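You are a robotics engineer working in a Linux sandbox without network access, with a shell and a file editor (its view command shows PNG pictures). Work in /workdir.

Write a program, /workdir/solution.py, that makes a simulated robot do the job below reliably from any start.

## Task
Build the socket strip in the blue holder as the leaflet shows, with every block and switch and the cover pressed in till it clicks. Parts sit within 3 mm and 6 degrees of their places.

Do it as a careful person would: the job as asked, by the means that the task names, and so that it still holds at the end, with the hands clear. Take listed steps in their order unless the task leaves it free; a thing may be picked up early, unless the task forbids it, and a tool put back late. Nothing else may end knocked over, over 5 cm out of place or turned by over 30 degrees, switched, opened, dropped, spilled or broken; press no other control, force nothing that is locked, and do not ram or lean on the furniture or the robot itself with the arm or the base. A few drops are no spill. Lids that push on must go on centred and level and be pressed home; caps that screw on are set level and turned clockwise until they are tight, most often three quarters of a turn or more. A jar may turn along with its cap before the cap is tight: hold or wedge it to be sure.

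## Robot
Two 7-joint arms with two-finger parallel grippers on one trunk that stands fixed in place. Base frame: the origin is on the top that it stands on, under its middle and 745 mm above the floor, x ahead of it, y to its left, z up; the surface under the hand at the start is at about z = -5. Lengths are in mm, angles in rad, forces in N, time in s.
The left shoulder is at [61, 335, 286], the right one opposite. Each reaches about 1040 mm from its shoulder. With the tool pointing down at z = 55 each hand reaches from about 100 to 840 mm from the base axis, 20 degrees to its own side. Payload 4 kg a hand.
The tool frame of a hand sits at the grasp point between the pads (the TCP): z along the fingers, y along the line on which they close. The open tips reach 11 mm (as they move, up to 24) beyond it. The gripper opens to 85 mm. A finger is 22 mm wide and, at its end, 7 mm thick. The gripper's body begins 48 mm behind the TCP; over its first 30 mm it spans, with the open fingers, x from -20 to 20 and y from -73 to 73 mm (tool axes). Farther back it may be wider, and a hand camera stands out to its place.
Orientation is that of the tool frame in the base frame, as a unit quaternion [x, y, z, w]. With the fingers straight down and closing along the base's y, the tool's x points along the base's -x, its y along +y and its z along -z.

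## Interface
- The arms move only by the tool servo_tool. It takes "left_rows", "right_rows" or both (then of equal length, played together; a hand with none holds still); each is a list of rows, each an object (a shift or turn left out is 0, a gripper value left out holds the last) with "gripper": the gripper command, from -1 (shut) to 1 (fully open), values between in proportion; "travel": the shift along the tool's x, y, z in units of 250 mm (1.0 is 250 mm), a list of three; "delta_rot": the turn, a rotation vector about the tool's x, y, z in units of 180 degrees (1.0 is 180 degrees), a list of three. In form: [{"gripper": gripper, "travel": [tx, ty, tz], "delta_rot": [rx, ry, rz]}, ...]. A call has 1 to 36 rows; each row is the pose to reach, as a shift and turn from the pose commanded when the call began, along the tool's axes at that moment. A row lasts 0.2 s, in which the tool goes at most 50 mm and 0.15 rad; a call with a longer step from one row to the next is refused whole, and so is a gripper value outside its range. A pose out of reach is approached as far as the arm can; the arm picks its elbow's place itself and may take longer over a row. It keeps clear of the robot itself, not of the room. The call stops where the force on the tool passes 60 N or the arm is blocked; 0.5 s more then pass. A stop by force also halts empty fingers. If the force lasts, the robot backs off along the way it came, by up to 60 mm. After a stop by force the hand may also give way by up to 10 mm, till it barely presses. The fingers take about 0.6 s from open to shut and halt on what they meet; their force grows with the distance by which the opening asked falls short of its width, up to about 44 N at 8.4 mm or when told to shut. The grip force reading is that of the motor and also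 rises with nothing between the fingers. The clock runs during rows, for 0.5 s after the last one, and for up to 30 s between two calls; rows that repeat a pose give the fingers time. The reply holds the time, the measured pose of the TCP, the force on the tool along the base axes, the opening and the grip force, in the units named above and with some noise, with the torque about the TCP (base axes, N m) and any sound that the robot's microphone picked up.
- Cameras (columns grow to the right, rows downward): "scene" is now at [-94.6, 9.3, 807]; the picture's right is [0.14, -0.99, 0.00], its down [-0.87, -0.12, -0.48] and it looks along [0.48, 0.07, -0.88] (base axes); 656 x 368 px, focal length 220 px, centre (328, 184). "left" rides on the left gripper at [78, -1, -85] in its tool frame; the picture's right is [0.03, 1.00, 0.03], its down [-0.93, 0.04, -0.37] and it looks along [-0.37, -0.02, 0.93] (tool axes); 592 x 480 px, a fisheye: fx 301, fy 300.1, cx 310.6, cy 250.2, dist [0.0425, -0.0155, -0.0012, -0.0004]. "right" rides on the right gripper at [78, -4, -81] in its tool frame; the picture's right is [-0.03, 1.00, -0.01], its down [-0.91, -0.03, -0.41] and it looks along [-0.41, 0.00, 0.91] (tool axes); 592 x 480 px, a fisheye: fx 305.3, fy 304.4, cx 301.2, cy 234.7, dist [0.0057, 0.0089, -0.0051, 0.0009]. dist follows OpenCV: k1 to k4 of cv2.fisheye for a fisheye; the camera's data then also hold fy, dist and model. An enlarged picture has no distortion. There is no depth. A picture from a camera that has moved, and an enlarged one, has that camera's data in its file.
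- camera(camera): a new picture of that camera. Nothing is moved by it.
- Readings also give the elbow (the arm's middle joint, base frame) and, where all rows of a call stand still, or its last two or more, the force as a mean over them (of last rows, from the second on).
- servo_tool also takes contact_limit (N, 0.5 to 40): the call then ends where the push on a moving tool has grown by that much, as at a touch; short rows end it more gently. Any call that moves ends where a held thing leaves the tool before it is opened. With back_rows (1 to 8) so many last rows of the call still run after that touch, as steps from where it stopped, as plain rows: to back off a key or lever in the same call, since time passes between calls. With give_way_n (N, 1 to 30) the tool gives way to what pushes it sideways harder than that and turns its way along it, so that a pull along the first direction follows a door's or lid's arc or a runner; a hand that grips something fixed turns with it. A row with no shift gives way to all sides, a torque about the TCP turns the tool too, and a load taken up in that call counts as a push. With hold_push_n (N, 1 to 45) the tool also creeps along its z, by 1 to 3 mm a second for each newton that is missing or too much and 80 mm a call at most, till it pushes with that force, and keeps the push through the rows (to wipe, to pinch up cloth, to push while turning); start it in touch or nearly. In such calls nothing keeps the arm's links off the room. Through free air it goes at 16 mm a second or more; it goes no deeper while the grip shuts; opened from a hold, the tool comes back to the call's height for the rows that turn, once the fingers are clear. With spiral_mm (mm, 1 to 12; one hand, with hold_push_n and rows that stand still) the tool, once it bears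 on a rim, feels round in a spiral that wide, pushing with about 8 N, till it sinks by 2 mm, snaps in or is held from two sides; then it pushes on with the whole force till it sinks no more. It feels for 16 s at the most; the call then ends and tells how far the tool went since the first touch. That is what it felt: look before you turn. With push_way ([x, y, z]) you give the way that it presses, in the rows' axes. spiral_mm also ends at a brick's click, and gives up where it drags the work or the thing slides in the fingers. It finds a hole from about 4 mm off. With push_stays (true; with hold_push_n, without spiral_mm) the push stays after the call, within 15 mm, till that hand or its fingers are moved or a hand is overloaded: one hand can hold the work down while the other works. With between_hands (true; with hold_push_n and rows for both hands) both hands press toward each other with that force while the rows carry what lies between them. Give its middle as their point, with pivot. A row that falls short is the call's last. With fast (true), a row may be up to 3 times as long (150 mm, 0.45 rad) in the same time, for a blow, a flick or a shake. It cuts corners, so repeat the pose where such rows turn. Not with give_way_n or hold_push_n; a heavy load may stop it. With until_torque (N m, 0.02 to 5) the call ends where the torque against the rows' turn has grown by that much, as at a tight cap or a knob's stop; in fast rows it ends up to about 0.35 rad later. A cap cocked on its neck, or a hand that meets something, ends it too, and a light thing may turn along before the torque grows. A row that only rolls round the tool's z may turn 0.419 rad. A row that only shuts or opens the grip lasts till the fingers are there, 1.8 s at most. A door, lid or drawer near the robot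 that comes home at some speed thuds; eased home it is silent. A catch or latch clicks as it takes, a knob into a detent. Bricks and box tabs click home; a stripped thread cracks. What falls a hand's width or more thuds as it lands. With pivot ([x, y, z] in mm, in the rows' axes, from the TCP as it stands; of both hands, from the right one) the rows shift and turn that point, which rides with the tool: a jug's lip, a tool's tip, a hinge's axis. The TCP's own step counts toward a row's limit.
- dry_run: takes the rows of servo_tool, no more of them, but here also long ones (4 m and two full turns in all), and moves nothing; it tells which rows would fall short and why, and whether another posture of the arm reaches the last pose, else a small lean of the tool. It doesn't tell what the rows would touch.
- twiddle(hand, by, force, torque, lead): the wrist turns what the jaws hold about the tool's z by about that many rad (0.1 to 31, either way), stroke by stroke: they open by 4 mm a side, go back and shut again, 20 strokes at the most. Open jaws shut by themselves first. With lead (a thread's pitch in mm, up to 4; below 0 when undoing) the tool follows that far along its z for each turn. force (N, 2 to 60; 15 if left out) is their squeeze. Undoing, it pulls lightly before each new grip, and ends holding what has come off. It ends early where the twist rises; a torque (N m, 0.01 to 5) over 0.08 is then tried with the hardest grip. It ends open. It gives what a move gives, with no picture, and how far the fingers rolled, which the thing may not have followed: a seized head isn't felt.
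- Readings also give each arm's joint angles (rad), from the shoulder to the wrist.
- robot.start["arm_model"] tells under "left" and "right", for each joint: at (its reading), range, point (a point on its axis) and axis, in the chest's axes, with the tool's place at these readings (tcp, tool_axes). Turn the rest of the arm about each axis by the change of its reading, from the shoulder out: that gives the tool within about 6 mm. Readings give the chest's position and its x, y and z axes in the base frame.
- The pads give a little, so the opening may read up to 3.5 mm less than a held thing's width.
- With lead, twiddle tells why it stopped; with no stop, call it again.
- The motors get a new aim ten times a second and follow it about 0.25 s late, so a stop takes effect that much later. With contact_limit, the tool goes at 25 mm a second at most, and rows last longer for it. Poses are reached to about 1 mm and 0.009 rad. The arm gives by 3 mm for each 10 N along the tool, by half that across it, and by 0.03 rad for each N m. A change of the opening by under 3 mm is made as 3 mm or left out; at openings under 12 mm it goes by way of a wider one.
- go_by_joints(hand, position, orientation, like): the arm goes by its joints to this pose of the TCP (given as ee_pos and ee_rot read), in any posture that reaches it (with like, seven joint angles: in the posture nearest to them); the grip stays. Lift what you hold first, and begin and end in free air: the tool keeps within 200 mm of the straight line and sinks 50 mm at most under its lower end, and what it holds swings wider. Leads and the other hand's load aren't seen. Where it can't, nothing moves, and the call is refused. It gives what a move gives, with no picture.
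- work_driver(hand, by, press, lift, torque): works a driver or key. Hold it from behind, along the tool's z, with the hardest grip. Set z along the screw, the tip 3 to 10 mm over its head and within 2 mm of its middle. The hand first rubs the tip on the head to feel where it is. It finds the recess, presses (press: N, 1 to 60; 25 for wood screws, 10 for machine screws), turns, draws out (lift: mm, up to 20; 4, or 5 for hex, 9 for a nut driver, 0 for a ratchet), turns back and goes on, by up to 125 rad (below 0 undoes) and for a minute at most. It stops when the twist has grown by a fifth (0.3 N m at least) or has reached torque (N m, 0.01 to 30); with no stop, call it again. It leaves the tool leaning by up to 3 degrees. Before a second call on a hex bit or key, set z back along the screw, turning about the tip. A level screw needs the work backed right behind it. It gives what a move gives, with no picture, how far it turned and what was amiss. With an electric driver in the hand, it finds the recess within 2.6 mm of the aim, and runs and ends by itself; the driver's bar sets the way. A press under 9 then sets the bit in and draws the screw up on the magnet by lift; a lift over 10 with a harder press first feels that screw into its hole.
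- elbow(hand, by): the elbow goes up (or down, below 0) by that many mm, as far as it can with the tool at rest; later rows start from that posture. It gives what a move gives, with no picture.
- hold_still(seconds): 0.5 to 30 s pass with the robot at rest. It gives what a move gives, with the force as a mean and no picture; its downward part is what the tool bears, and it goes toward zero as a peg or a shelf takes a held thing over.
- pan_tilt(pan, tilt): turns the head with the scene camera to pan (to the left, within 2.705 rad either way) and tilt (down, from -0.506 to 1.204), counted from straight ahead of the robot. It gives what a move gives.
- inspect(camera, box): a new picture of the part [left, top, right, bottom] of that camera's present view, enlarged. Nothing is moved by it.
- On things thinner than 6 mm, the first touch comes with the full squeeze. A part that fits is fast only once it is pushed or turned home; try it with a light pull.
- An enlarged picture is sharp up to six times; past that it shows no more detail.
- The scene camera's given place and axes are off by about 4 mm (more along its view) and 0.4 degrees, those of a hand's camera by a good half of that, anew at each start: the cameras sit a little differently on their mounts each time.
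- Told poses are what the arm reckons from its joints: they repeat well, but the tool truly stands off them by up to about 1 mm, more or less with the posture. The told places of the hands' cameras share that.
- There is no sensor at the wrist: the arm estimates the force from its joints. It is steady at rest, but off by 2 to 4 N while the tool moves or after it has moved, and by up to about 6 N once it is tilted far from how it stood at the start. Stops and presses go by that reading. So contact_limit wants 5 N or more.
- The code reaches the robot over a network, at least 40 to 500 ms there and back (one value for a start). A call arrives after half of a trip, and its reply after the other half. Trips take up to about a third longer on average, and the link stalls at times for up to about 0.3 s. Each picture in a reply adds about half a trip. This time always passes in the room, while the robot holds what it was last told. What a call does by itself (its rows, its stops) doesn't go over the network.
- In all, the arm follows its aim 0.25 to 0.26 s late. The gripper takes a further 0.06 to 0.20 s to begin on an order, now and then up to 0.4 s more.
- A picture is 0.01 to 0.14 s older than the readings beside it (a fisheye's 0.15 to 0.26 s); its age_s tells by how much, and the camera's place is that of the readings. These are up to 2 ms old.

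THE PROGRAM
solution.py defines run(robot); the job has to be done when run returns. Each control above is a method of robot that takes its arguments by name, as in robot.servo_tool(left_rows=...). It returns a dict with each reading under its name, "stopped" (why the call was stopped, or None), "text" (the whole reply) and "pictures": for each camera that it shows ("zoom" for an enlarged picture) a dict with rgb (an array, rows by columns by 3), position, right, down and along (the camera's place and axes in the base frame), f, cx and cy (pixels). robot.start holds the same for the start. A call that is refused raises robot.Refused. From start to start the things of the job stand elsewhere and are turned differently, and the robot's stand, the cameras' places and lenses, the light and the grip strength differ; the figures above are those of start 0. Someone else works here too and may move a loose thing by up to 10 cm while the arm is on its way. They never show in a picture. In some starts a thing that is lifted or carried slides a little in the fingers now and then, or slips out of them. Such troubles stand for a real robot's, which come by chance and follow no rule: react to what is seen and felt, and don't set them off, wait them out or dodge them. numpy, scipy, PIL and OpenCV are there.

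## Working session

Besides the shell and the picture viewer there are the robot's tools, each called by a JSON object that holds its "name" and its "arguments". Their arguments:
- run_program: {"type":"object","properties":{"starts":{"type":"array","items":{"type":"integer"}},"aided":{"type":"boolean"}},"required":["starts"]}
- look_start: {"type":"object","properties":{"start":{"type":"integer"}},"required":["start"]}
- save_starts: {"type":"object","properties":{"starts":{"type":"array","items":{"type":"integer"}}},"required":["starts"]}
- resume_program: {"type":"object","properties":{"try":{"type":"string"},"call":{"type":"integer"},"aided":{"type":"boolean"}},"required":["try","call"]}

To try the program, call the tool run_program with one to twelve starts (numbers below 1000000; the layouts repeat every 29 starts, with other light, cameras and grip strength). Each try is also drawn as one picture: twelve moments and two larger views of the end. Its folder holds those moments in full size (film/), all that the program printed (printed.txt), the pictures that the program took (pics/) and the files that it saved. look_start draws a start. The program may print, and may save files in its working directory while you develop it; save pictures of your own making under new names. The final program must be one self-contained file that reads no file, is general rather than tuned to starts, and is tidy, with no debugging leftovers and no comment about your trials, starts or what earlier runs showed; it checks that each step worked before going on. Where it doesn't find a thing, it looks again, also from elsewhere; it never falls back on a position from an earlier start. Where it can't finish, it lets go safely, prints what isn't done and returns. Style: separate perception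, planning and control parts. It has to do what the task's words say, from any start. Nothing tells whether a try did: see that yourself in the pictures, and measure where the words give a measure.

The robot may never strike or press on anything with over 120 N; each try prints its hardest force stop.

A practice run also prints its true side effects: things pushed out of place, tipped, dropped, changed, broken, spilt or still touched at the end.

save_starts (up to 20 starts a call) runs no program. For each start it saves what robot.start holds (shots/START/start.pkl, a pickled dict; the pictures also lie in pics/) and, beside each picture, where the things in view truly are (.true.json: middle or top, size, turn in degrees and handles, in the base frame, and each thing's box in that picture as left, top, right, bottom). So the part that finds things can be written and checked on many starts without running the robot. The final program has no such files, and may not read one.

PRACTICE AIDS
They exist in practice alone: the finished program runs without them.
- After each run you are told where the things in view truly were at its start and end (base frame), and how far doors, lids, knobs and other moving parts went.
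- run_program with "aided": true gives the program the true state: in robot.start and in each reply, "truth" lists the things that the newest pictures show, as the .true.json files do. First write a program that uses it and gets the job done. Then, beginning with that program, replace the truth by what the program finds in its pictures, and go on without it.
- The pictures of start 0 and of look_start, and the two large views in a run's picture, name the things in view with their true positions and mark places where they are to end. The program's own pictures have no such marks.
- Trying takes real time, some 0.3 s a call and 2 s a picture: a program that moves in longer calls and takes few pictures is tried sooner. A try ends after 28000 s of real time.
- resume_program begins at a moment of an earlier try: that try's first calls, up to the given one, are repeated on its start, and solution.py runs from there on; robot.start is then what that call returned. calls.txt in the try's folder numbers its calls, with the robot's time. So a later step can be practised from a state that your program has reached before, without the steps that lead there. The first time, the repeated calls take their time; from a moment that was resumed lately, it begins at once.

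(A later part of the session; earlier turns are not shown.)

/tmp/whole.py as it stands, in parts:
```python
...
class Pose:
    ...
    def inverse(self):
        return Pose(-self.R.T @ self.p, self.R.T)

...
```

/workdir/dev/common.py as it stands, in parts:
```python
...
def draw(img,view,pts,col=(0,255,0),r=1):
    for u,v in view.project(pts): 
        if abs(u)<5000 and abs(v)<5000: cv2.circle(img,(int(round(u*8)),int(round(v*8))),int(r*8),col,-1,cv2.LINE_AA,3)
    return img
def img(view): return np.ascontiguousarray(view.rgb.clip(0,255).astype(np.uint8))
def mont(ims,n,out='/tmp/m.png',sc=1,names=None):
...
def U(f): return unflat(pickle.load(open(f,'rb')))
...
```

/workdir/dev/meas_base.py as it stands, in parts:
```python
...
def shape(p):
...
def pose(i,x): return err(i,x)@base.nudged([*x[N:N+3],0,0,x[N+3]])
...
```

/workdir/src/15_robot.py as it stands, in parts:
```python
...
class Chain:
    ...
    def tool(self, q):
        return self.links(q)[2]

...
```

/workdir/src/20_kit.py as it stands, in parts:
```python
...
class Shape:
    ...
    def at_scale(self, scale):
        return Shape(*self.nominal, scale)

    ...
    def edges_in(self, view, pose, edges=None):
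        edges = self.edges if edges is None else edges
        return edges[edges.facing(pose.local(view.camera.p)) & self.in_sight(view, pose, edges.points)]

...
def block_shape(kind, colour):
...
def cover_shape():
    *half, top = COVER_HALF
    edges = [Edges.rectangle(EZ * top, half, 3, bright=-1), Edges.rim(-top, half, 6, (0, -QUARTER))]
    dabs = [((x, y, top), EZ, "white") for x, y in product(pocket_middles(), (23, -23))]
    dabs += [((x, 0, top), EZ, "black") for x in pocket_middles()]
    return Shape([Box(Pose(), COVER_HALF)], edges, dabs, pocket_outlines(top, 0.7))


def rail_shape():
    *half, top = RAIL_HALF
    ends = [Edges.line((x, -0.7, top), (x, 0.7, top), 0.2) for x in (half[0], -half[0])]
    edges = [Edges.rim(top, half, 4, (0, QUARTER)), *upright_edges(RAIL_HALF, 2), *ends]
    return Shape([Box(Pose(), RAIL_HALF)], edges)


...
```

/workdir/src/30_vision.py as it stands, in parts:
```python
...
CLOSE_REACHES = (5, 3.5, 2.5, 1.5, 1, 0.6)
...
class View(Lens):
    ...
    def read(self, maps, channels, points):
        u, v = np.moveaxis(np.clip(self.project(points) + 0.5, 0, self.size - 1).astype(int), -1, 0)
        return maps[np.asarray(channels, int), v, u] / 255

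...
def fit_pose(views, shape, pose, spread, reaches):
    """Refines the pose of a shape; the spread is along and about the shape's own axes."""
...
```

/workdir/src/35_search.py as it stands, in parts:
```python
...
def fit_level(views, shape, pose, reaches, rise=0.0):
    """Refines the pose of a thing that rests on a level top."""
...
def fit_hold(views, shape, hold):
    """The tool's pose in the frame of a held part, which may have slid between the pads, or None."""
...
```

{"name": "run_program", "arguments": {"starts": [0,5,7], "aided": true}}

```text
start 0: the program ran to its end; ended at 1541 s after 811 calls; force stops 0; side effects: none; picture: runs/015_start0/film.png
truly, at the start (base frame, mm): brass contact rail middle [342.0, 380.0, 8.0], turned -92.0 degrees; brass contact rail middle [374.0, 379.0, 8.0], turned -92.0 degrees; mains connector middle [399.0, 567.0, 5.0], turned -165.0 degrees; fuse carrier middle [393.0, 150.0, 0.0], turned -99.0 degrees; overload breaker middle [470.0, 101.0, 3.0], turned -153.0 degrees; pilot lamp middle [485.0, -109.0, 0.0], turned -103.0 degrees; red rocker switch middle [334.0, 207.0, 2.0], turned -47.0 degrees; outlet block middle [68.0, 111.0, 11.0], turned -10.0 degrees; yellow rocker switch middle [379.0, -64.0, 2.0], turned -51.0 degrees; outlet block middle [148.0, -165.0, 11.0], turned -98.0 degrees; green rocker switch middle [400.0, -137.0, 2.0], turned 53.0 degrees; outlet block middle [133.0, 141.0, 11.0], turned -52.0 degrees; blue rocker switch middle [465.0, 8.0, 2.0], turned 140.0 degrees; outlet block middle [225.0, -19.0, 11.0], turned -11.0 degrees; charger block middle [222.0, 77.0, 4.0], turned 39.0 degrees; socket strip cover middle [460.0, 321.0, 10.0], turned -88.0 degrees
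truly, at the end (base frame, mm): brass contact rail middle [250.0, 384.0, 12.0], turned -92.0 degrees; brass contact rail middle [292.0, 382.0, 12.0], turned -92.0 degrees; mains connector middle [277.0, 537.0, 18.0], turned -92.0 degrees; fuse carrier middle [277.0, 517.0, 18.0], turned 87.0 degrees; overload breaker middle [276.0, 499.0, 20.0], turned 88.0 degrees; pilot lamp middle [275.0, 480.0, 18.0], turned 178.0 degrees; red rocker switch middle [334.0, 207.0, 2.0], turned -47.0 degrees; outlet block middle [68.0, 111.0, 11.0], turned -10.0 degrees; yellow rocker switch middle [379.0, -64.0, 2.0], turned -51.0 degrees; outlet block middle [271.0, 376.0, 18.0], turned 88.0 degrees; green rocker switch middle [400.0, -137.0, 2.0], turned 53.0 degrees; outlet block middle [269.0, 318.0, 22.0], turned -92.0 degrees; blue rocker switch middle [465.0, 8.0, 2.0], turned 140.0 degrees; outlet block middle [273.0, 434.0, 18.0], turned 87.0 degrees; charger block middle [222.0, 77.0, 4.0], turned 39.0 degrees; socket strip cover middle [460.0, 321.0, 10.0], turned -88.0 degrees
Stopped: the outlet is nowhere to be seen.
Not done: outlet, outlet, charger, red switch, yellow switch, green switch, blue switch, cover.

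start 5: the program ran to its end; ended at 1000 s after 413 calls; force stops 0; side effects: none; picture: runs/015_start5/film.png
truly, at the start (base frame, mm): brass contact rail middle [333.0, 110.0, 5.0], turned -92.0 degrees; brass contact rail middle [367.0, 109.0, 5.0], turned -92.0 degrees; mains connector middle [245.0, -212.0, 2.0], turned 100.0 degrees; fuse carrier middle [478.0, -402.0, -3.0], turned -38.0 degrees; overload breaker middle [133.0, -195.0, 0.0], turned 131.0 degrees; pilot lamp middle [485.0, -340.0, -3.0], turned 179.0 degrees; red rocker switch middle [130.0, -80.0, -2.0], turned -91.0 degrees; outlet block middle [364.0, 316.0, 8.0], turned 2.0 degrees; yellow rocker switch middle [374.0, -302.0, -2.0], turned 16.0 degrees; outlet block middle [339.0, -259.0, 8.0], turned -130.0 degrees; green rocker switch middle [203.0, -137.0, -2.0], turned 18.0 degrees; outlet block middle [345.0, -185.0, 8.0], turned 11.0 degrees; blue rocker switch middle [450.0, -193.0, -2.0], turned -157.0 degrees; outlet block middle [457.0, -243.0, 8.0], turned 179.0 degrees; charger block middle [269.0, -302.0, 1.0], turned 85.0 degrees; socket strip cover middle [444.0, 84.0, 8.0], turned -89.0 degrees
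truly, at the end (base frame, mm): brass contact rail middle [286.0, 111.0, 9.0], turned -92.0 degrees; brass contact rail middle [240.0, 113.0, 9.0], turned -92.0 degrees; mains connector middle [304.0, -184.0, 2.0], turned -73.0 degrees; fuse carrier middle [478.0, -402.0, -3.0], turned -38.0 degrees; overload breaker middle [133.0, -195.0, 0.0], turned 131.0 degrees; pilot lamp middle [485.0, -340.0, -3.0], turned 179.0 degrees; red rocker switch middle [130.0, -80.0, -2.0], turned -91.0 degrees; outlet block middle [364.0, 316.0, 8.0], turned 2.0 degrees; yellow rocker switch middle [374.0, -302.0, -2.0], turned 16.0 degrees; outlet block middle [339.0, -259.0, 8.0], turned -130.0 degrees; green rocker switch middle [203.0, -137.0, -2.0], turned 18.0 degrees; outlet block middle [345.0, -185.0, 8.0], turned 11.0 degrees; blue rocker switch middle [450.0, -193.0, -2.0], turned -157.0 degrees; outlet block middle [457.0, -243.0, 8.0], turned 179.0 degrees; charger block middle [269.0, -302.0, 1.0], turned 85.0 degrees; socket strip cover middle [444.0, 84.0, 8.0], turned -89.0 degrees
Stopped: the mains has slipped.
Not done: mains, fuse, breaker, lamp, outlet, outlet, outlet, outlet, charger, red switch, yellow switch, green switch, blue switch, cover.

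start 7: the program ran to its end; ended at 882 s after 486 calls; force stops 0; side effects: none; picture: runs/015_start7/film.png
truly, at the start (base frame, mm): brass contact rail middle [318.0, 167.0, 11.0], turned -93.0 degrees; brass contact rail middle [350.0, 166.0, 11.0], turned -93.0 degrees; mains connector middle [442.0, -109.0, 8.0], turned -178.0 degrees; fuse carrier middle [473.0, 9.0, 4.0], turned 73.0 degrees; overload breaker middle [167.0, -31.0, 6.0], turned 22.0 degrees; pilot lamp middle [494.0, 133.0, 4.0], turned -92.0 degrees; red rocker switch middle [229.0, -252.0, 5.0], turned -122.0 degrees; outlet block middle [378.0, 372.0, 14.0], turned -108.0 degrees; yellow rocker switch middle [265.0, -79.0, 5.0], turned -18.0 degrees; outlet block middle [357.0, -174.0, 14.0], turned 105.0 degrees; green rocker switch middle [315.0, -66.0, 5.0], turned -56.0 degrees; outlet block middle [48.0, -152.0, 14.0], turned -109.0 degrees; blue rocker switch middle [147.0, -114.0, 5.0], turned 129.0 degrees; outlet block middle [349.0, -249.0, 14.0], turned -69.0 degrees; charger block middle [58.0, -244.0, 7.0], turned -69.0 degrees; socket strip cover middle [402.0, 152.0, 14.0], turned -91.0 degrees
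truly, at the end (base frame, mm): brass contact rail middle [268.0, 170.0, 15.0], turned -93.0 degrees; brass contact rail middle [227.0, 173.0, 15.0], turned -93.0 degrees; mains connector middle [255.0, 326.0, 22.0], turned 88.0 degrees; fuse carrier middle [255.0, 306.0, 27.0], turned 87.0 degrees; overload breaker middle [167.0, -31.0, 6.0], turned 22.0 degrees; pilot lamp middle [494.0, 133.0, 4.0], turned -92.0 degrees; red rocker switch middle [229.0, -252.0, 5.0], turned -122.0 degrees; outlet block middle [378.0, 372.0, 14.0], turned -108.0 degrees; yellow rocker switch middle [265.0, -79.0, 5.0], turned -18.0 degrees; outlet block middle [357.0, -174.0, 14.0], turned 105.0 degrees; green rocker switch middle [315.0, -66.0, 5.0], turned -56.0 degrees; outlet block middle [48.0, -152.0, 14.0], turned -109.0 degrees; blue rocker switch middle [147.0, -114.0, 5.0], turned 129.0 degrees; outlet block middle [349.0, -249.0, 14.0], turned -69.0 degrees; charger block middle [58.0, -244.0, 7.0], turned -69.0 degrees; socket strip cover middle [402.0, 152.0, 14.0], turned -91.0 degrees
Stopped: the fuse does not go home.
Not done: fuse, breaker, lamp, outlet, outlet, outlet, outlet, charger, red switch, yellow switch, green switch, blue switch, cover.
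```

```bash
cd /workdir; grep -v keep runs/015_start0/log.txt | cut -c1-210 | head -120
```

```text
[22 16 c9] cal right [ 0.02 -0.95 -2.05  0.   -0.   -0.  ] 0.99
[54 37 c24] cal left [-1.97 -0.48 -0.96  0.   -0.   -0.  ] 0.97
[87 108 c38] rail 0.58 [-0.03 -0.14 -0.  ]
[87 108 c38] rail 0.57 [-0.04  0.06 -0.  ]
[87 111 c38] bench 0.94 -5.24 [('base', [271.1, 383.2, 11.3]), ('rack', [358.3, 379.7, 0.6]), ('rail', [342.2, 380.3, 7.6]), ('rail', [374.3, 379.1, 7.6]), ('mains', [398.1, 567.1, 5.8]), ('fuse', [392.8, 149.9
[126 132 c43] leaflet (0, 1, 2, 3) 0.81 0.46
[126 132 c43] -- rail
[126 132 c43] route rail 55.01 3 [('r', 10, 2, 5, 342, 380), ('r', 10, 2, 5, 250, 384)]
[137 142 c53] confirm rail 4 0.56 [ 0.05 -0.74  0.  ] 0.04 False at [342.26 379.58   7.6 ]
[144 147 c57] grip 1.88 2.0
[151 160 c67] hold [(0.64, [0.1, 0.0, -0.0], 0.0), (0.56, [0.6, 0.0, 0.5], -0.3)]
[156 169 c75] base 4 0.7 [ 0.2  -0.68 -0.19] -92.28 at [271.28 382.48  11.08]
[165 180 c81] insert 11.09 1.09 [-0.24  0.28  1.14]
[167 183 c83] -- rail
[167 183 c83] press right 7.0
[174 191 c93] confirm rail 4 0.51 [-1.11 -0.81  0.27] 0.0 False at [248.97 382.62  12.08]
[181 197 c97] push 10 [-0.18  1.01 -0.08] False
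[183 198 c98] -- rail
[183 198 c98] route rail 64.71 10 [('l', 10, 2, 5, 374, 379), ('l', 10, 2, 5, 292, 382)]
[202 217 c110] confirm rail 4 0.57 [-0.06 -0.48  0.  ] 0.06 False at [374.24 378.6    7.6 ]
[208 222 c114] grip 1.88 2.0
[214 233 c122] hold [(0.63, [0.2, -0.1, 0.0], 0.0), (0.56, [2.9, 0.1, 5.0], -1.1)]
[218 242 c130] base 4 0.56 [-0.08  0.43  0.97] -92.32 at [271.2  382.91  12.05]
[224 249 c133] insert 11.09 1.09 [ 0.08 -0.22  1.15]
[227 252 c135] -- rail
[227 252 c135] press left 7.0
[234 261 c145] confirm rail 4 0.53 [0.28 0.88 0.52] 0.09 False at [292.33 382.76  13.34]
[239 265 c148] push 10 [ 0.59 -0.49 -0.75] False
[241 267 c149] -- mains
[247 274 c153] faces [(1.09, 0.82, 1), (0.81, 0.74, 179), (0.46, 0.42, 95)]
[247 274 c153] confirm mains 1 0.82 [-0.02  0.31 -0.  ] 0.9 True at [398.07 567.42   5.83]
[247 274 c153] -- mains
[247 274 c153] route mains 88.64 20 [('l', 40, 28, 0, 398, 567), ('l', 50, 28, 0, 542, 556), ('l', 0, 28, 0, 542, 556), ('l', 0, 28, 0, 277, 537)]
[256 282 c157] faces [(1.09, 0.74, 0), (0.78, 0.78, 180), (0.44, 0.41, 90)]
[256 282 c157] confirm mains 1 0.74 [-0.59 -0.28 -0.  ] 0.14 True at [397.48 567.14   5.83]
[265 288 c164] grip 28.17 28.1
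[278 304 c174] hold [(0.89, [-0.9, -0.1, 0.3], 0.3), (0.8, [-1.5, -0.1, 0.9], 0.2)]
[288 314 c182] -- mains
[288 314 c182] route mains 39.53 3 [('l', 0, 28, 0, 542, 556), ('l', 0, 28, 0, 277, 537)]
[297 321 c187] faces [(1.16, 0.72, 0), (0.68, 0.68, 180), (0.43, 0.43, 90)]
[297 321 c187] confirm mains 1 0.72 [ 0.89  0.47 -0.  ] 0.16 True at [542.89 556.47  10.72]
[303 326 c191] grip 28.17 28.1
[310 334 c195] hold [(0.9, [0.2, -0.1, -0.7], 0.2), (0.82, [0.4, -0.0, -1.0], 0.1)]
[311 337 c197] base 1 0.57 [-0.01 -0.47 -1.06] -92.39 at [271.19 382.44  10.98]
[316 343 c200] insert 11.09 4.09 [-0.07 -0.22  8.13]
[319 345 c202] -- mains
[319 345 c202] press left 0.0
[322 349 c206] confirm mains 1 0.68 [-0.01  0.4  -0.11] 0.15 True at [277.55 537.1   25.19]
[327 354 c209] push 15 [0.75 0.3  4.33] False
[328 355 c210] push 28 [0.75 0.4  4.03] False
[329 357 c211] EVENT servo_tool None snap
[329 357 c211] push 42 [0.15 0.5  0.03] True
[330 358 c212] -- fuse
[337 365 c216] faces [(1.08, 0.84, 180), (0.72, 0.71, 0), (0.54, 0.46, 90)]
[337 365 c216] confirm fuse 1 0.84 [ 0.12 -0.01  0.  ] 179.92 False at [392.96 149.87   0.13]
[342 371 c220] faces [(1.19, 0.89, 0), (0.79, 0.78, 180), (0.42, 0.38, 99)]
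[342 371 c220] confirm fuse 2 0.89 [-0.29  0.12 -0.  ] 0.26 True at [392.67 149.99   0.13]
[342 371 c220] -- fuse
[342 371 c220] route fuse 125.05 12 [('l', 27, 26, 0, 393, 150), ('l', 63, 26, 0, 326, 16), ('l', 0, 26, 0, 326, 16), ('l', 0, 26, 0, 277, 517)]
[349 377 c224] faces [(1.21, 0.78, 0), (0.77, 0.77, 180), (0.57, 0.44, 90)]
[349 377 c224] confirm fuse 1 0.78 [ 0.01 -0.34  0.  ] 0.32 True at [392.68 149.65   0.13]
[358 384 c231] grip 26.29 26.4
[370 399 c238] hold [(0.94, [-0.0, -0.1, -0.4], -0.2), (0.86, [0.4, -0.1, -0.9], -0.0)]
[377 405 c243] -- fuse
[377 406 c243] route fuse 42.99 7 [('l', 0, 26, 0, 326, 16), ('l', 0, 26, 0, 277, 517)]
[388 414 c250] faces [(1.24, 0.79, 1), (0.77, 0.77, 180), (0.33, 0.39, 90)]
[388 414 c250] confirm fuse 1 0.79 [-0.17 -0.84 -0.  ] 0.67 True at [325.83  15.16  10.72]
[396 422 c257] grip 26.29 26.4
[404 431 c261] hold [(0.82, [-0.6, -0.3, -0.4], 0.3), (0.74, [-0.6, -0.2, -0.3], 0.3)]
[405 434 c263] base 1 0.5 [0.36 0.29 0.02] -92.5 at [271.55 382.73  11.  ]
[413 444 c269] insert 11.09 4.09 [-0.31  0.25 11.81]
[430 472 c270] groped [-7.91  0.05 10.81]
[443 487 c278] SETBACK the fuse does not go in
[445 490 c279] -- fuse
[525 560 c308] bench 0.94 -5.24 [('base', [271.5, 382.7, 11.0]), ('rack', [358.3, 379.7, 0.6]), ('rail', [250.5, 383.3, 10.7]), ('rail', [292.0, 382.1, 11.7]), ('mains', [277.6, 536.8, 17.2]), ('fuse', [325.8, 
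[525 560 c308] -- fuse
[525 561 c308] route fuse 44.58 11 [('l', 0, 26, 0, 326, 16), ('l', 0, 26, 0, 277, 517)]
[538 571 c312] faces [(1.24, 0.8, 0), (0.77, 0.77, 180), (0.52, 0.44, 90)]
[538 571 c312] confirm fuse 1 0.8 [-0.07  0.03  0.  ] 0.01 True at [325.68  15.72  10.72]
[544 575 c316] grip 26.29 26.4
[552 585 c320] hold [(0.82, [0.1, -0.2, -0.3], 0.5), (0.74, [0.5, -0.2, -0.8], 0.3)]
[553 587 c322] base 1 0.53 [-0.69  0.34  0.24] -92.42 at [270.86 383.07  11.23]
[561 597 c328] insert 11.09 4.09 [ 0.15  0.34 11.01]
[578 624 c329] groped [ 2.95 -1.76 10.11]
[589 636 c334] SETBACK the fuse does not go in
[591 637 c335] -- fuse
[666 704 c364] bench 0.94 -5.24 [('base', [270.9, 383.1, 11.2]), ('rack', [358.3, 379.7, 0.6]), ('rail', [250.5, 383.3, 10.7]), ('rail', [292.0, 382.1, 11.7]), ('mains', [277.6, 536.8, 17.2]), ('fuse', [325.4, 
[666 704 c364] -- fuse
[666 705 c364] route fuse 48.22 47 [('l', 10, 26, 0, 325, 16), ('l', 10, 26, 0, 277, 517)]
[679 716 c368] faces [(1.26, 0.81, 1), (0.79, 0.79, 180), (0.38, 0.42, 90)]
[679 716 c368] confirm fuse 1 0.81 [-0.18  0.    0.  ] 0.75 True at [325.23  15.75  10.72]
[688 723 c375] grip 26.29 26.4
[696 733 c379] hold [(0.93, [0.4, -0.2, -0.1], 0.1), (0.84, [1.1, -0.4, -1.0], -0.2)]
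[697 735 c381] base 1 0.56 [ 1.11 -0.21  0.41] -92.26 at [271.97 382.86  11.64]
[705 746 c387] insert 11.09 4.09 [ 0.46  0.39 12.42]
[713 758 c388] EVENT servo_tool stopped in row 2 (left hand): it sank and bears again, or is held from two sides; the commanded pose is now the measured one None
[713 758 c388] groped [-5.84 -2.41 13.42]
[725 772 c394] SETBACK the fuse does not go in
[726 773 c395] -- fuse
[800 840 c424] bench 0.94 -5.24 [('base', [272.0, 382.9, 11.6]), ('rack', [358.3, 379.7, 0.6]), ('rail', [250.5, 383.3, 10.7]), ('rail', [292.0, 382.1, 11.7]), ('mains', [277.6, 536.8, 17.2]), ('fuse', [325.0, 
[800 840 c424] -- fuse
[800 841 c424] route fuse 49.34 53 [('l', 10, 26, 0, 325, 16), ('l', 10, 26, 0, 277, 517)]
[813 852 c428] faces [(1.24, 0.8, 1), (0.78, 0.78, 180), (0.45, 0.35, 90)]
[813 852 c428] confirm fuse 1 0.8 [ 0.3  -0.32  0.  ] 0.89 True at [325.32  15.47  10.72]
[822 859 c435] grip 26.29 26.4
[829 869 c439] hold [(0.83, [-0.2, -0.1, -0.4], 0.4), (0.75, [-0.0, -0.1, -0.6], 0.3)]
[830 871 c441] base 1 0.5 [-0.81 -1.12  0.2 ] -92.36 at [271.17 381.74  11.84]
[835 878 c444] insert 11.09 4.09 [0.2  0.23 8.9 ]
[838 881 c446] -- fuse
[838 881 c446] press left 0.0
[844 886 c450] confirm fuse 1 0.69 [ 0.38 -0.12  1.29] 0.41 True at [277.28 516.11  28.25]
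[853 894 c456] push 15 [0.42 1.09 3.27] False
[854 896 c457] EVENT servo_tool None snap
[854 896 c457] push 28 [ 0.52  0.99 -0.53] True
[855 897 c458] -- breaker
[862 904 c462] faces [(1.0, 0.75, 0), (0.69, 0.66, 180), (0.69, 0.65, 90)]
[862 904 c462] confirm breaker 1 0.75 [ 1.01 -0.4   0.  ] 0.08 True at [471.84 101.48   2.28]
[862 904 c462] -- breaker
[862 905 c462] route breaker 88.11 31 [('l', 40, 17, 0, 472, 101), ('l', 50, 17, 0, 326, 16), ('l', 0, 17, 0, 326, 16), ('l', 0, 17, 0, 276, 497)]
[867 910 c466] faces [(1.06, 0.7, 1), (0.66, 0.66, 179), (0.65, 0.61, 90)]
```

```bash
cd /workdir && grep -E "insert|grope|SETBACK|REFUSED|push|base [0-9]|hold \[|confirm outlet" runs/015_start0/log.txt | cut -c1-170 | tail -n +38; for s in 5 7; do echo == $s; grep -vE "keep|bench|\-\- " runs/015_start$s/log.txt | cut -c1-170 | tail -n +22 | head -48; done
```

```text
[924 965 c506] hold [(0.62, [0.3, -0.1, -0.3], 0.1), (0.54, [0.7, -0.1, -0.8], -0.0)]
[925 967 c508] base 1 0.61 [ 0.1   0.23 -0.01] -92.29 at [271.27 381.97  11.83]
[930 974 c511] insert 11.09 4.09 [0.2  0.37 7.26]
[941 985 c520] push 15 [2.28 1.4  3.26] False
[942 987 c521] push 28 [ 1.18  1.2  -0.74] True
[984 1034 c543] hold [(0.68, [0.1, -0.0, -0.1], 0.2), (0.61, [1.4, -0.1, -1.9], 0.7)]
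[1036 1082 c570] hold [(0.61, [-0.4, -0.2, -0.4], 0.2), (0.53, [0.3, -0.2, -1.4], -0.2)]
[1038 1084 c572] base 1 0.52 [ 0.13 -0.05 -0.11] -92.34 at [271.39 381.92  11.72]
[1043 1092 c575] insert 11.09 4.09 [-0.05  0.27  6.75]
[1054 1103 c584] push 15 [ 0.4   0.56 -0.21] False
[1055 1105 c585] push 28 [ 0.3   0.36 -2.01] True
[1064 1113 c590] confirm outlet 1 0.72 [ 0.17 -0.09  0.  ] 0.43 True at [224.88 -18.96  11.02]
[1077 1127 c598] hold [(0.61, [0.1, -0.1, -0.2], 0.0), (0.53, [0.1, -0.1, -0.3], 0.0)]
[1078 1129 c600] base 1 0.65 [-0.25  0.5  -0.09] -92.3 at [271.14 382.42  11.64]
[1084 1135 c603] insert 11.09 4.09 [ 0.26 -0.23  7.43]
[1090 1141 c609] confirm outlet 1 0.72 [-0.87 -1.62  4.65] 0.35 True at [272.59 431.68  29.92]
[1098 1149 c615] push 15 [ 0.03 -0.01  3.42] False
[1099 1151 c616] push 28 [-0.07 -0.31 -0.48] True
[1109 1161 c621] confirm outlet 1 0.69 [-0.45 -0.2  -0.  ] 0.42 True at [ 147.07 -165.33   11.6 ]
[1123 1174 c629] hold [(0.81, [-0.1, -0.1, -0.0], 0.4), (0.73, [-0.1, -0.1, -0.0], 0.4)]
[1124 1177 c631] base 1 0.48 [ 0.26  0.26 -0.19] -92.29 at [271.41 382.68  11.45]
[1132 1189 c637] insert 11.09 4.09 [0.34 0.01 7.74]
[1138 1194 c643] confirm outlet 1 0.54 [0.02 0.05 2.89] 0.03 True at [271.46 375.71  28.28]
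[1146 1203 c649] push 15 [2.91 0.57 4.  ] False
[1147 1205 c650] push 28 [-0.09  0.17 -0.3 ] True
[1162 1220 c656] confirm outlet 1 0.73 [ 0.07 -0.56  0.  ] 0.51 True at [132.91 141.14  11.02]
[1178 1235 c668] hold [(0.7, [-0.0, -0.0, -0.4], -0.0), (0.62, [-0.0, -0.0, -0.4], -0.0)]
[1179 1238 c670] base 1 0.53 [-0.61  0.01  0.86] -92.25 at [270.8  382.69  12.31]
[1187 1251 c676] insert 11.09 4.09 [0.23 0.28 7.72]
[1193 1259 c682] confirm outlet 1 0.62 [-0.95  2.51  6.29] 0.03 True at [267.47 320.03  32.52]
[1201 1267 c688] push 15 [0.53 1.07 4.7 ] False
[1202 1268 c689] push 28 [0.73 1.57 4.  ] False
[1203 1270 c690] push 42 [0.83 2.07 3.5 ] False
[1205 1272 c691] SETBACK the outlet does not go home
[1212 1278 c695] confirm outlet 1 0.4 [ 1.98 -1.76 -4.14] 0.26 True at [269.46 318.26  28.38]
[1212 1278 c695] SETBACK the outlet is not where it was
[1286 1354 c723] SETBACK the outlet is nowhere to be seen
[1364 1432 c752] SETBACK the outlet is nowhere to be seen
[1447 1513 c781] SETBACK the outlet is nowhere to be seen
[1530 1593 c810] SETBACK the outlet is nowhere to be seen
== 5
[246 254 c136] confirm rail 3 0.5 [0.03 0.   1.87] 0.09 False at [285.32 111.5   11.74]
[253 259 c139] push 10 [0.78 0.5  0.28] False
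[260 266 c144] faces [(1.06, 0.82, 0), (0.76, 0.75, 180), (0.38, 0.39, 97)]
[260 266 c144] confirm mains 1 0.82 [-0.15  0.15 -0.  ] 0.24 True at [ 244.19 -211.98    2.67]
[260 268 c144] route mains 112.06 85 [('l', 40, 31, 0, 244, -212), ('l', 50, 31, 0, 182, -308), ('l', 10, 23, 1, 182, -308), ('l', 10, 23, 1, 269, 281)]
[284 283 c150] faces [(1.09, 0.75, 0), (0.82, 0.82, 180), (0.35, 0.37, 90)]
[284 283 c150] confirm mains 1 0.75 [ 0.22 -0.25 -0.  ] 0.26 True at [ 244.41 -212.23    2.67]
[295 289 c157] grip 30.83 30.7
[306 301 c164] hold [(0.38, [-0.4, -0.0, 0.2], 0.4), (0.3, [-0.5, -0.0, 0.4], 0.3)]
[322 317 c174] SETBACK the mains has slipped
[416 386 c205] route mains 99.64 80 [('l', 40, 31, 0, 245, -213), ('l', 50, 31, 0, 236, -218), ('l', 10, 23, 1, 236, -218), ('l', 10, 23, 1, 269, 281)]
[437 399 c210] faces [(1.1, 0.75, 0), (0.81, 0.81, 180), (0.39, 0.38, 90)]
[437 399 c210] confirm mains 1 0.75 [ 0.37 -0.09  0.  ] 0.06 True at [ 245.61 -212.95    2.67]
[448 405 c217] grip 30.83 30.7
[459 418 c224] hold [(0.36, [-0.5, -0.1, -0.2], 0.4), (0.28, [-0.5, -0.1, -0.2], 0.4)]
[474 433 c233] SETBACK the mains has slipped
[563 498 c264] route mains 99.09 82 [('l', 50, 31, 0, 245, -213), ('l', 40, 31, 0, 236, -218), ('l', 10, 23, 1, 236, -218), ('l', 10, 23, 1, 269, 281)]
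[581 509 c269] faces [(0.44, 0.24, 0), (0.24, 0.24, 180), (0.12, 0.12, 120)]
[581 509 c269] confirm mains 1 0.24 [0.75 0.1  0.  ] 0.07 True at [ 245.8  -212.72    2.67]
[581 509 c269] SETBACK the mains is not where it was
[690 586 c304] faces [(1.1, 0.83, 1), (0.77, 0.75, 179), (0.38, 0.37, 95)]
[690 586 c304] confirm mains 1 0.83 [ 0.05  0.79 -0.  ] 0.73 True at [ 245.23 -212.07    2.56]
[690 588 c304] route mains 93.26 70 [('l', 40, 31, 0, 245, -212), ('l', 50, 31, 0, 146, -2), ('l', 10, 23, 1, 146, -2), ('l', 10, 23, 1, 269, 281)]
[698 594 c308] faces [(1.12, 0.76, 0), (0.81, 0.81, 180), (0.32, 0.34, 90)]
[698 594 c308] confirm mains 1 0.76 [ 0.34 -0.9   0.  ] 0.04 True at [ 245.57 -212.97    2.56]
[706 598 c312] grip 30.83 0.0
[707 599 c313] SETBACK the fingers missed the mains
[825 683 c349] faces [(1.08, 0.8, 0), (0.75, 0.72, 180), (0.37, 0.36, 96)]
[825 683 c349] confirm mains 1 0.8 [0.13 0.84 0.  ] 0.21 True at [ 258.93 -149.02    2.56]
[825 685 c349] route mains 97.21 60 [('l', 40, 31, 0, 259, -149), ('l', 50, 31, 0, 236, -218), ('l', 10, 23, 1, 236, -218), ('l', 10, 23, 1, 269, 281)]
[841 694 c354] faces [(0.43, 0.23, 0), (0.23, 0.23, 180), (0.11, 0.11, 90)]
[841 694 c354] confirm mains 1 0.23 [ 0.07 -0.44  0.  ] 0.13 True at [ 259.01 -149.46    2.56]
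[841 694 c354] SETBACK the mains is not where it was
[948 772 c389] faces [(1.08, 0.8, 0), (0.74, 0.72, 180), (0.37, 0.36, 96)]
[948 772 c389] confirm mains 1 0.8 [-0.18  0.73  0.  ] 0.01 True at [ 258.63 -148.91    2.56]
[948 774 c389] route mains 98.35 71 [('l', 40, 31, 5, 259, -149), ('l', 50, 31, 5, 146, -2), ('l', 10, 23, 1, 146, -2), ('l', 10, 23, 1, 269, 281)]
[956 779 c393] faces [(1.13, 0.76, 0), (0.78, 0.78, 180), (0.36, 0.38, 89)]
[956 779 c393] confirm mains 1 0.76 [-0.18 -0.77 -0.  ] 0.01 True at [ 258.45 -149.67    2.56]
[963 784 c397] grip 30.83 30.7
[975 797 c404] hold [(0.34, [-0.1, -0.0, 0.2], 0.1), (0.26, [-0.2, 0.0, 0.3], 0.1)]
[988 810 c410] EVENT servo_tool stopped in row 8 (left hand): the held thing left the tool; the commanded pose is now the measured one None
[989 811 c411] SETBACK the mains has slipped
== 7
[211 231 c138] confirm rail 4 0.55 [0.15 0.09 0.15] 0.05 False at [268.57 170.18  14.59]
[219 238 c144] push 10 [0.23 0.92 1.03] False
[226 244 c149] faces [(1.06, 0.81, 0), (0.8, 0.75, 180), (0.5, 0.45, 95)]
[226 244 c149] confirm mains 1 0.81 [-0.22 -0.85  0.  ] 0.21 True at [ 442.81 -109.95    7.53]
[226 245 c149] route mains 88.39 17 [('r', 40, 28, 0, 443, -110), ('r', 50, 28, 0, 110, 106), ('r', 0, 28, 0, 110, 106), ('r', 0, 28, 0, 256, 325)]
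[231 249 c153] faces [(1.1, 0.75, 0), (0.77, 0.77, 180), (0.44, 0.39, 90)]
[231 249 c153] confirm mains 1 0.75 [0.66 0.67 0.  ] 0.35 True at [ 443.47 -109.29    7.53]
[240 255 c160] grip 28.13 28.1
[251 267 c167] hold [(0.27, [-0.6, -0.0, -0.5], -1.9), (0.27, [0.2, -0.0, -2.1], 0.2)]
[264 280 c174] SETBACK the mains has slipped
[337 334 c203] route mains 100.78 80 [('l', 40, 28, 0, 444, -109), ('l', 50, 28, 0, 434, -110), ('l', 10, 21, 1, 434, -110), ('l', 10, 21, 1, 256, 325)]
[358 346 c208] faces [(1.08, 0.74, 0), (0.78, 0.78, 180), (0.37, 0.37, 90)]
[358 346 c208] confirm mains 1 0.74 [ 0.72 -0.13  0.  ] 0.1 True at [ 444.38 -109.03    7.53]
[364 350 c212] grip 28.13 28.1
[374 361 c219] hold [(0.4, [-0.7, -0.1, -0.3], -1.2), (0.41, [-0.2, -0.1, -2.0], 0.3)]
[385 372 c226] SETBACK the mains has slipped
[468 433 c257] route mains 97.54 56 [('l', 40, 28, 0, 444, -108), ('l', 50, 28, 0, 524, 304), ('l', 10, 21, 1, 524, 304), ('l', 10, 21, 1, 256, 325)]
[484 442 c261] faces [(1.11, 0.74, 1), (0.76, 0.76, 179), (0.41, 0.37, 89)]
[484 442 c261] confirm mains 1 0.74 [ 0.49 -0.15  0.  ] 0.68 True at [ 444.83 -108.5     7.53]
[493 447 c268] grip 28.13 28.1
[503 459 c275] hold [(0.56, [-0.5, -0.0, -0.3], -1.9), (0.61, [0.1, -0.1, -1.9], 0.3)]
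[510 466 c280] route mains 45.23 30 [('l', 10, 21, 1, 524, 304), ('l', 10, 21, 1, 256, 325)]
[520 472 c285] faces [(0.96, 0.51, 0), (0.51, 0.47, 180), (0.29, 0.3, 90)]
[520 472 c285] confirm mains 1 0.51 [ 0.67 -0.6  -0.  ] 0.09 True at [524.67 303.4   13.68]
[529 478 c292] grip 20.63 20.3
[534 485 c296] hold [(0.87, [0.3, -0.2, -0.6], 0.2), (0.8, [0.9, -0.1, -1.4], 0.4)]
[536 487 c298] base 1 0.53 [-0.08  0.16 -0.1 ] -92.75 at [247.47 171.03  13.74]
[544 498 c304] insert 11.07 4.07 [-0.27  0.23  7.22]
[547 500 c306] press left 14.0
[550 504 c310] confirm mains 1 0.81 [ 0.81 -0.56  0.45] 0.12 True at [255.57 324.7   27.58]
[558 511 c316] EVENT servo_tool None snap
[558 511 c316] push 15 [ 0.26 -0.24  1.15] True
[566 518 c321] faces [(1.05, 0.82, 179), (0.68, 0.68, 1), (0.4, 0.39, 92)]
[566 518 c321] confirm fuse 1 0.82 [0.61 0.54 0.  ] 179.49 False at [474.24  10.34   2.71]
[566 518 c321] faces [(1.05, 0.82, 0), (0.68, 0.68, 180), (0.4, 0.39, 89)]
[566 518 c321] confirm fuse 1 0.82 [ 0. -0.  0.] 0.0 False at [474.24  10.34   2.71]
[566 523 c321] route fuse 138.5 193 [('l', 0, 26, 0, 474, 10), ('l', 0, 26, 0, 524, 304), ('l', 40, 26, 0, 524, 304), ('l', 50, 26, 0, 434, -110), ('r', 0, 26, 0, 434, -1
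[578 530 c325] faces [(0.78, 0.36, 0), (0.35, 0.35, 180), (0.23, 0.23, 90)]
[578 530 c325] confirm fuse 1 0.36 [-1.34 -0.91 -0.  ] 0.17 True at [472.91   9.43   2.71]
[578 530 c325] SETBACK the fuse is not where it was
[669 594 c358] faces [(1.07, 0.84, 180), (0.66, 0.68, 0), (0.35, 0.28, 89)]
[669 594 c358] confirm fuse 1 0.84 [-0.06  0.36  0.  ] 179.79 False at [473.25   9.77   3.36]
[669 595 c358] faces [(1.07, 0.84, 0), (0.66, 0.68, 180), (0.34, 0.28, 92)]
[669 595 c358] confirm fuse 1 0.84 [0. 0. 0.] 0.0 False at [473.25   9.77   3.36]
[669 600 c358] route fuse 136.28 199 [('r', 20, 26, 0, 473, 10), ('r', 20, 26, 0, 128, 232), ('r', 50, 26, 0, 128, 232), ('r', 40, 26, 0, 488, 214), ('r', 0, 26, 0, 488, 
[690 612 c363] faces [(0.85, 0.65, 0), (0.65, 0.65, 180), (0.44, 0.44, 90)]
[690 612 c363] confirm fuse 1 0.65 [ 0.89 -0.48 -0.  ] 0.19 True at [474.13   9.29   3.36]
[699 617 c370] grip 26.26 26.5grep: warning: stray \ before -
grep: warning: stray \ before -
grep: warning: stray \ before -
grep: warning: stray \ before -
```

```bash
cd /workdir && cat >> dev/common.py <<'E'
def keep(*a): pass
def K(run,n):
    f=glob.glob(f'/workdir/runs/{run}/k{int(n):03d}*.pkl')[0]; d=U(f); d['kind']=os.path.basename(f)[4:-4]
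    for v in d['views']: v.depths=v.depths.astype(np.float32)
    return d
def shape_of(name,scale):
    w=name.split(); return (rail_shape() if name=='rail' else cover_shape() if name=='cover' else block_shape(w[-1],w[0] if len(w)>1 else None)).at_scale(scale)
def overlay(v,shape,pose,col=(0,255,0),im=None): return draw(img(v) if im is None else im,v,pose(shape.edges_in(v,pose).points),col,1.2)
E
cat > dev/show.py <<'E'
exec(open('/workdir/dev/common.py').read())
ims=[];names=[]; cols=3; sc=.8
for a in sys.argv[1:]:
    if a[0]=='c': cols=int(a[1:]); continue
    if a[0]=='s': sc=float(a[1:]); continue
    if '_' in a: run=a; continue
    d=K(run,a); V=d['views']; e=d['extra']
    if d['kind']=='base': shape,pose=e[:2]; pose=fit_pose(V,shape,pose,(2,2,.7,0,0,.003),CLOSE_REACHES[1:])[0]
    if d['kind']=='hold': shape,h=e; pose=V[0].tool@(fit_hold(V,shape,h) or h).inverse()
    if d['kind']=='confirm': shape=shape_of(e[0],e[2]); pose=fit_level(V,shape,e[1],CLOSE_REACHES,2.*e[3])[0]
    for v in V: ims.append(overlay(v,shape,pose) if d['kind'] in('base','hold','confirm') else img(v)); names.append(f"{run} {a} {d['kind']}")
mont(ims,cols,sc=sc,names=names)
E
grep -E "keep" runs/015_start0/log.txt | sed 's/.*keep //' | tr '\n' ' '; echo; grep -E "keep" runs/015_start5/log.txt | sed 's/.*keep //' | tr '\n' ' '; echo;  grep -E "keep" runs/015_start7/log.txt | sed 's/.*keep //' | tr '\n' ' '
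```

```text
k001survey k002leaflet k003confirm k004hold k005base k006confirm k007confirm k008hold k009base k010confirm k011confirm k012confirm k013hold k014confirm k015hold k016base k017confirm k018confirm k019confirm k020confirm k021hold k022confirm k023hold k024base k025survey k026confirm k027hold k028base k029survey k030confirm k031hold k032base k033survey k034confirm k035hold k036base k037confirm k038confirm k039confirm k040hold k041confirm k042hold k043base k044confirm k045confirm k046confirm k047hold k048confirm k049hold k050base k051confirm k052confirm k053hold k054base k055confirm k056confirm k057hold k058base k059confirm k060confirm k061hold k062base k063confirm k064confirm k065survey k066survey k067survey k068survey 
k001survey k002leaflet k003confirm k004hold k005base k006confirm k007confirm k008hold k009base k010confirm k011confirm k012confirm k013hold k014survey k015confirm k016hold k017survey k018confirm k019survey k020confirm k021confirm k022survey k023confirm k024confirm k025survey k026confirm k027confirm k028hold 
k001survey k002leaflet k003confirm k004hold k005base k006confirm k007confirm k008hold k009base k010confirm k011confirm k012confirm k013hold k014survey k015confirm k016hold k017survey k018confirm k019hold k020confirm k021hold k022base k023confirm k024confirm k025confirm k026confirm k027survey k028confirm k029confirm k030confirm k031hold k032confirm k033hold k034confirm k035hold k036base k037confirm k038confirm k039confirm k040confirm k041confirm 
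```

```bash
cd /workdir && python dev/show.py 015_start0 23 24 37 55 62 63 015_start5 13 18 24 015_start7 13 26 41 c4 s.75 | cut -c1-100; grep -vE "keep|bench|[-]- " runs/015_start7/log.txt | cut -c1-150 | tail -n 36 | head -16
```

```text
hold [(0.82, [-0.6, -0.3, -0.4], np.float64(0.3)), (0.74, [-0.6, -0.2, -0.3], np.float64(0.3))]
hold [(0.38, [-0.4, -0.0, 0.2], np.float64(0.4)), (0.3, [-0.5, -0.0, 0.4], np.float64(0.3))]
hold [(0.27, [-0.6, -0.0, -0.5], np.float64(-1.9)), (0.27, [0.2, -0.0, -2.1], np.float64(0.2))]
[750 663 c407] confirm fuse 1 0.77 [ 0.69  0.2  -0.  ] 0.06 True at [ 434.69 -109.8    13.68]
[756 667 c411] grip 26.26 26.5
[764 675 c415] hold [(0.7, [0.1, 0.0, -0.2], 0.2), (0.61, [0.4, 0.1, -0.5], 0.1)]
[765 678 c417] base 1 0.49 [-0.47 -0.61  1.7 ] -93.0 at [247.   170.42  15.44]
[773 687 c423] insert 11.07 4.07 [ 0.32  0.8  11.13]
[790 713 c424] groped [-1.08 -0.3   6.33]
[793 716 c426] press right 0.0
[796 719 c430] confirm fuse 1 0.69 [0.17 0.19 2.26] 0.01 True at [253.31 304.13  30.22]
[802 724 c433] push 15 [0.49 2.87 6.2 ] False
[802 725 c434] push 28 [0.09 4.07 5.8 ] False
[804 726 c435] push 42 [0.49 4.57 5.6 ] False
[805 728 c436] SETBACK the fuse does not go home
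[805 728 c436] press right 0.0
[812 735 c440] confirm fuse 1 0.54 [ 0.73  0.66 -1.58] 0.59 True at [254.04 304.78  28.64]
[821 742 c446] push 15 [0.86 2.72 5.2 ] False
[822 743 c447] push 28 [0.96 3.62 4.9 ] False
```

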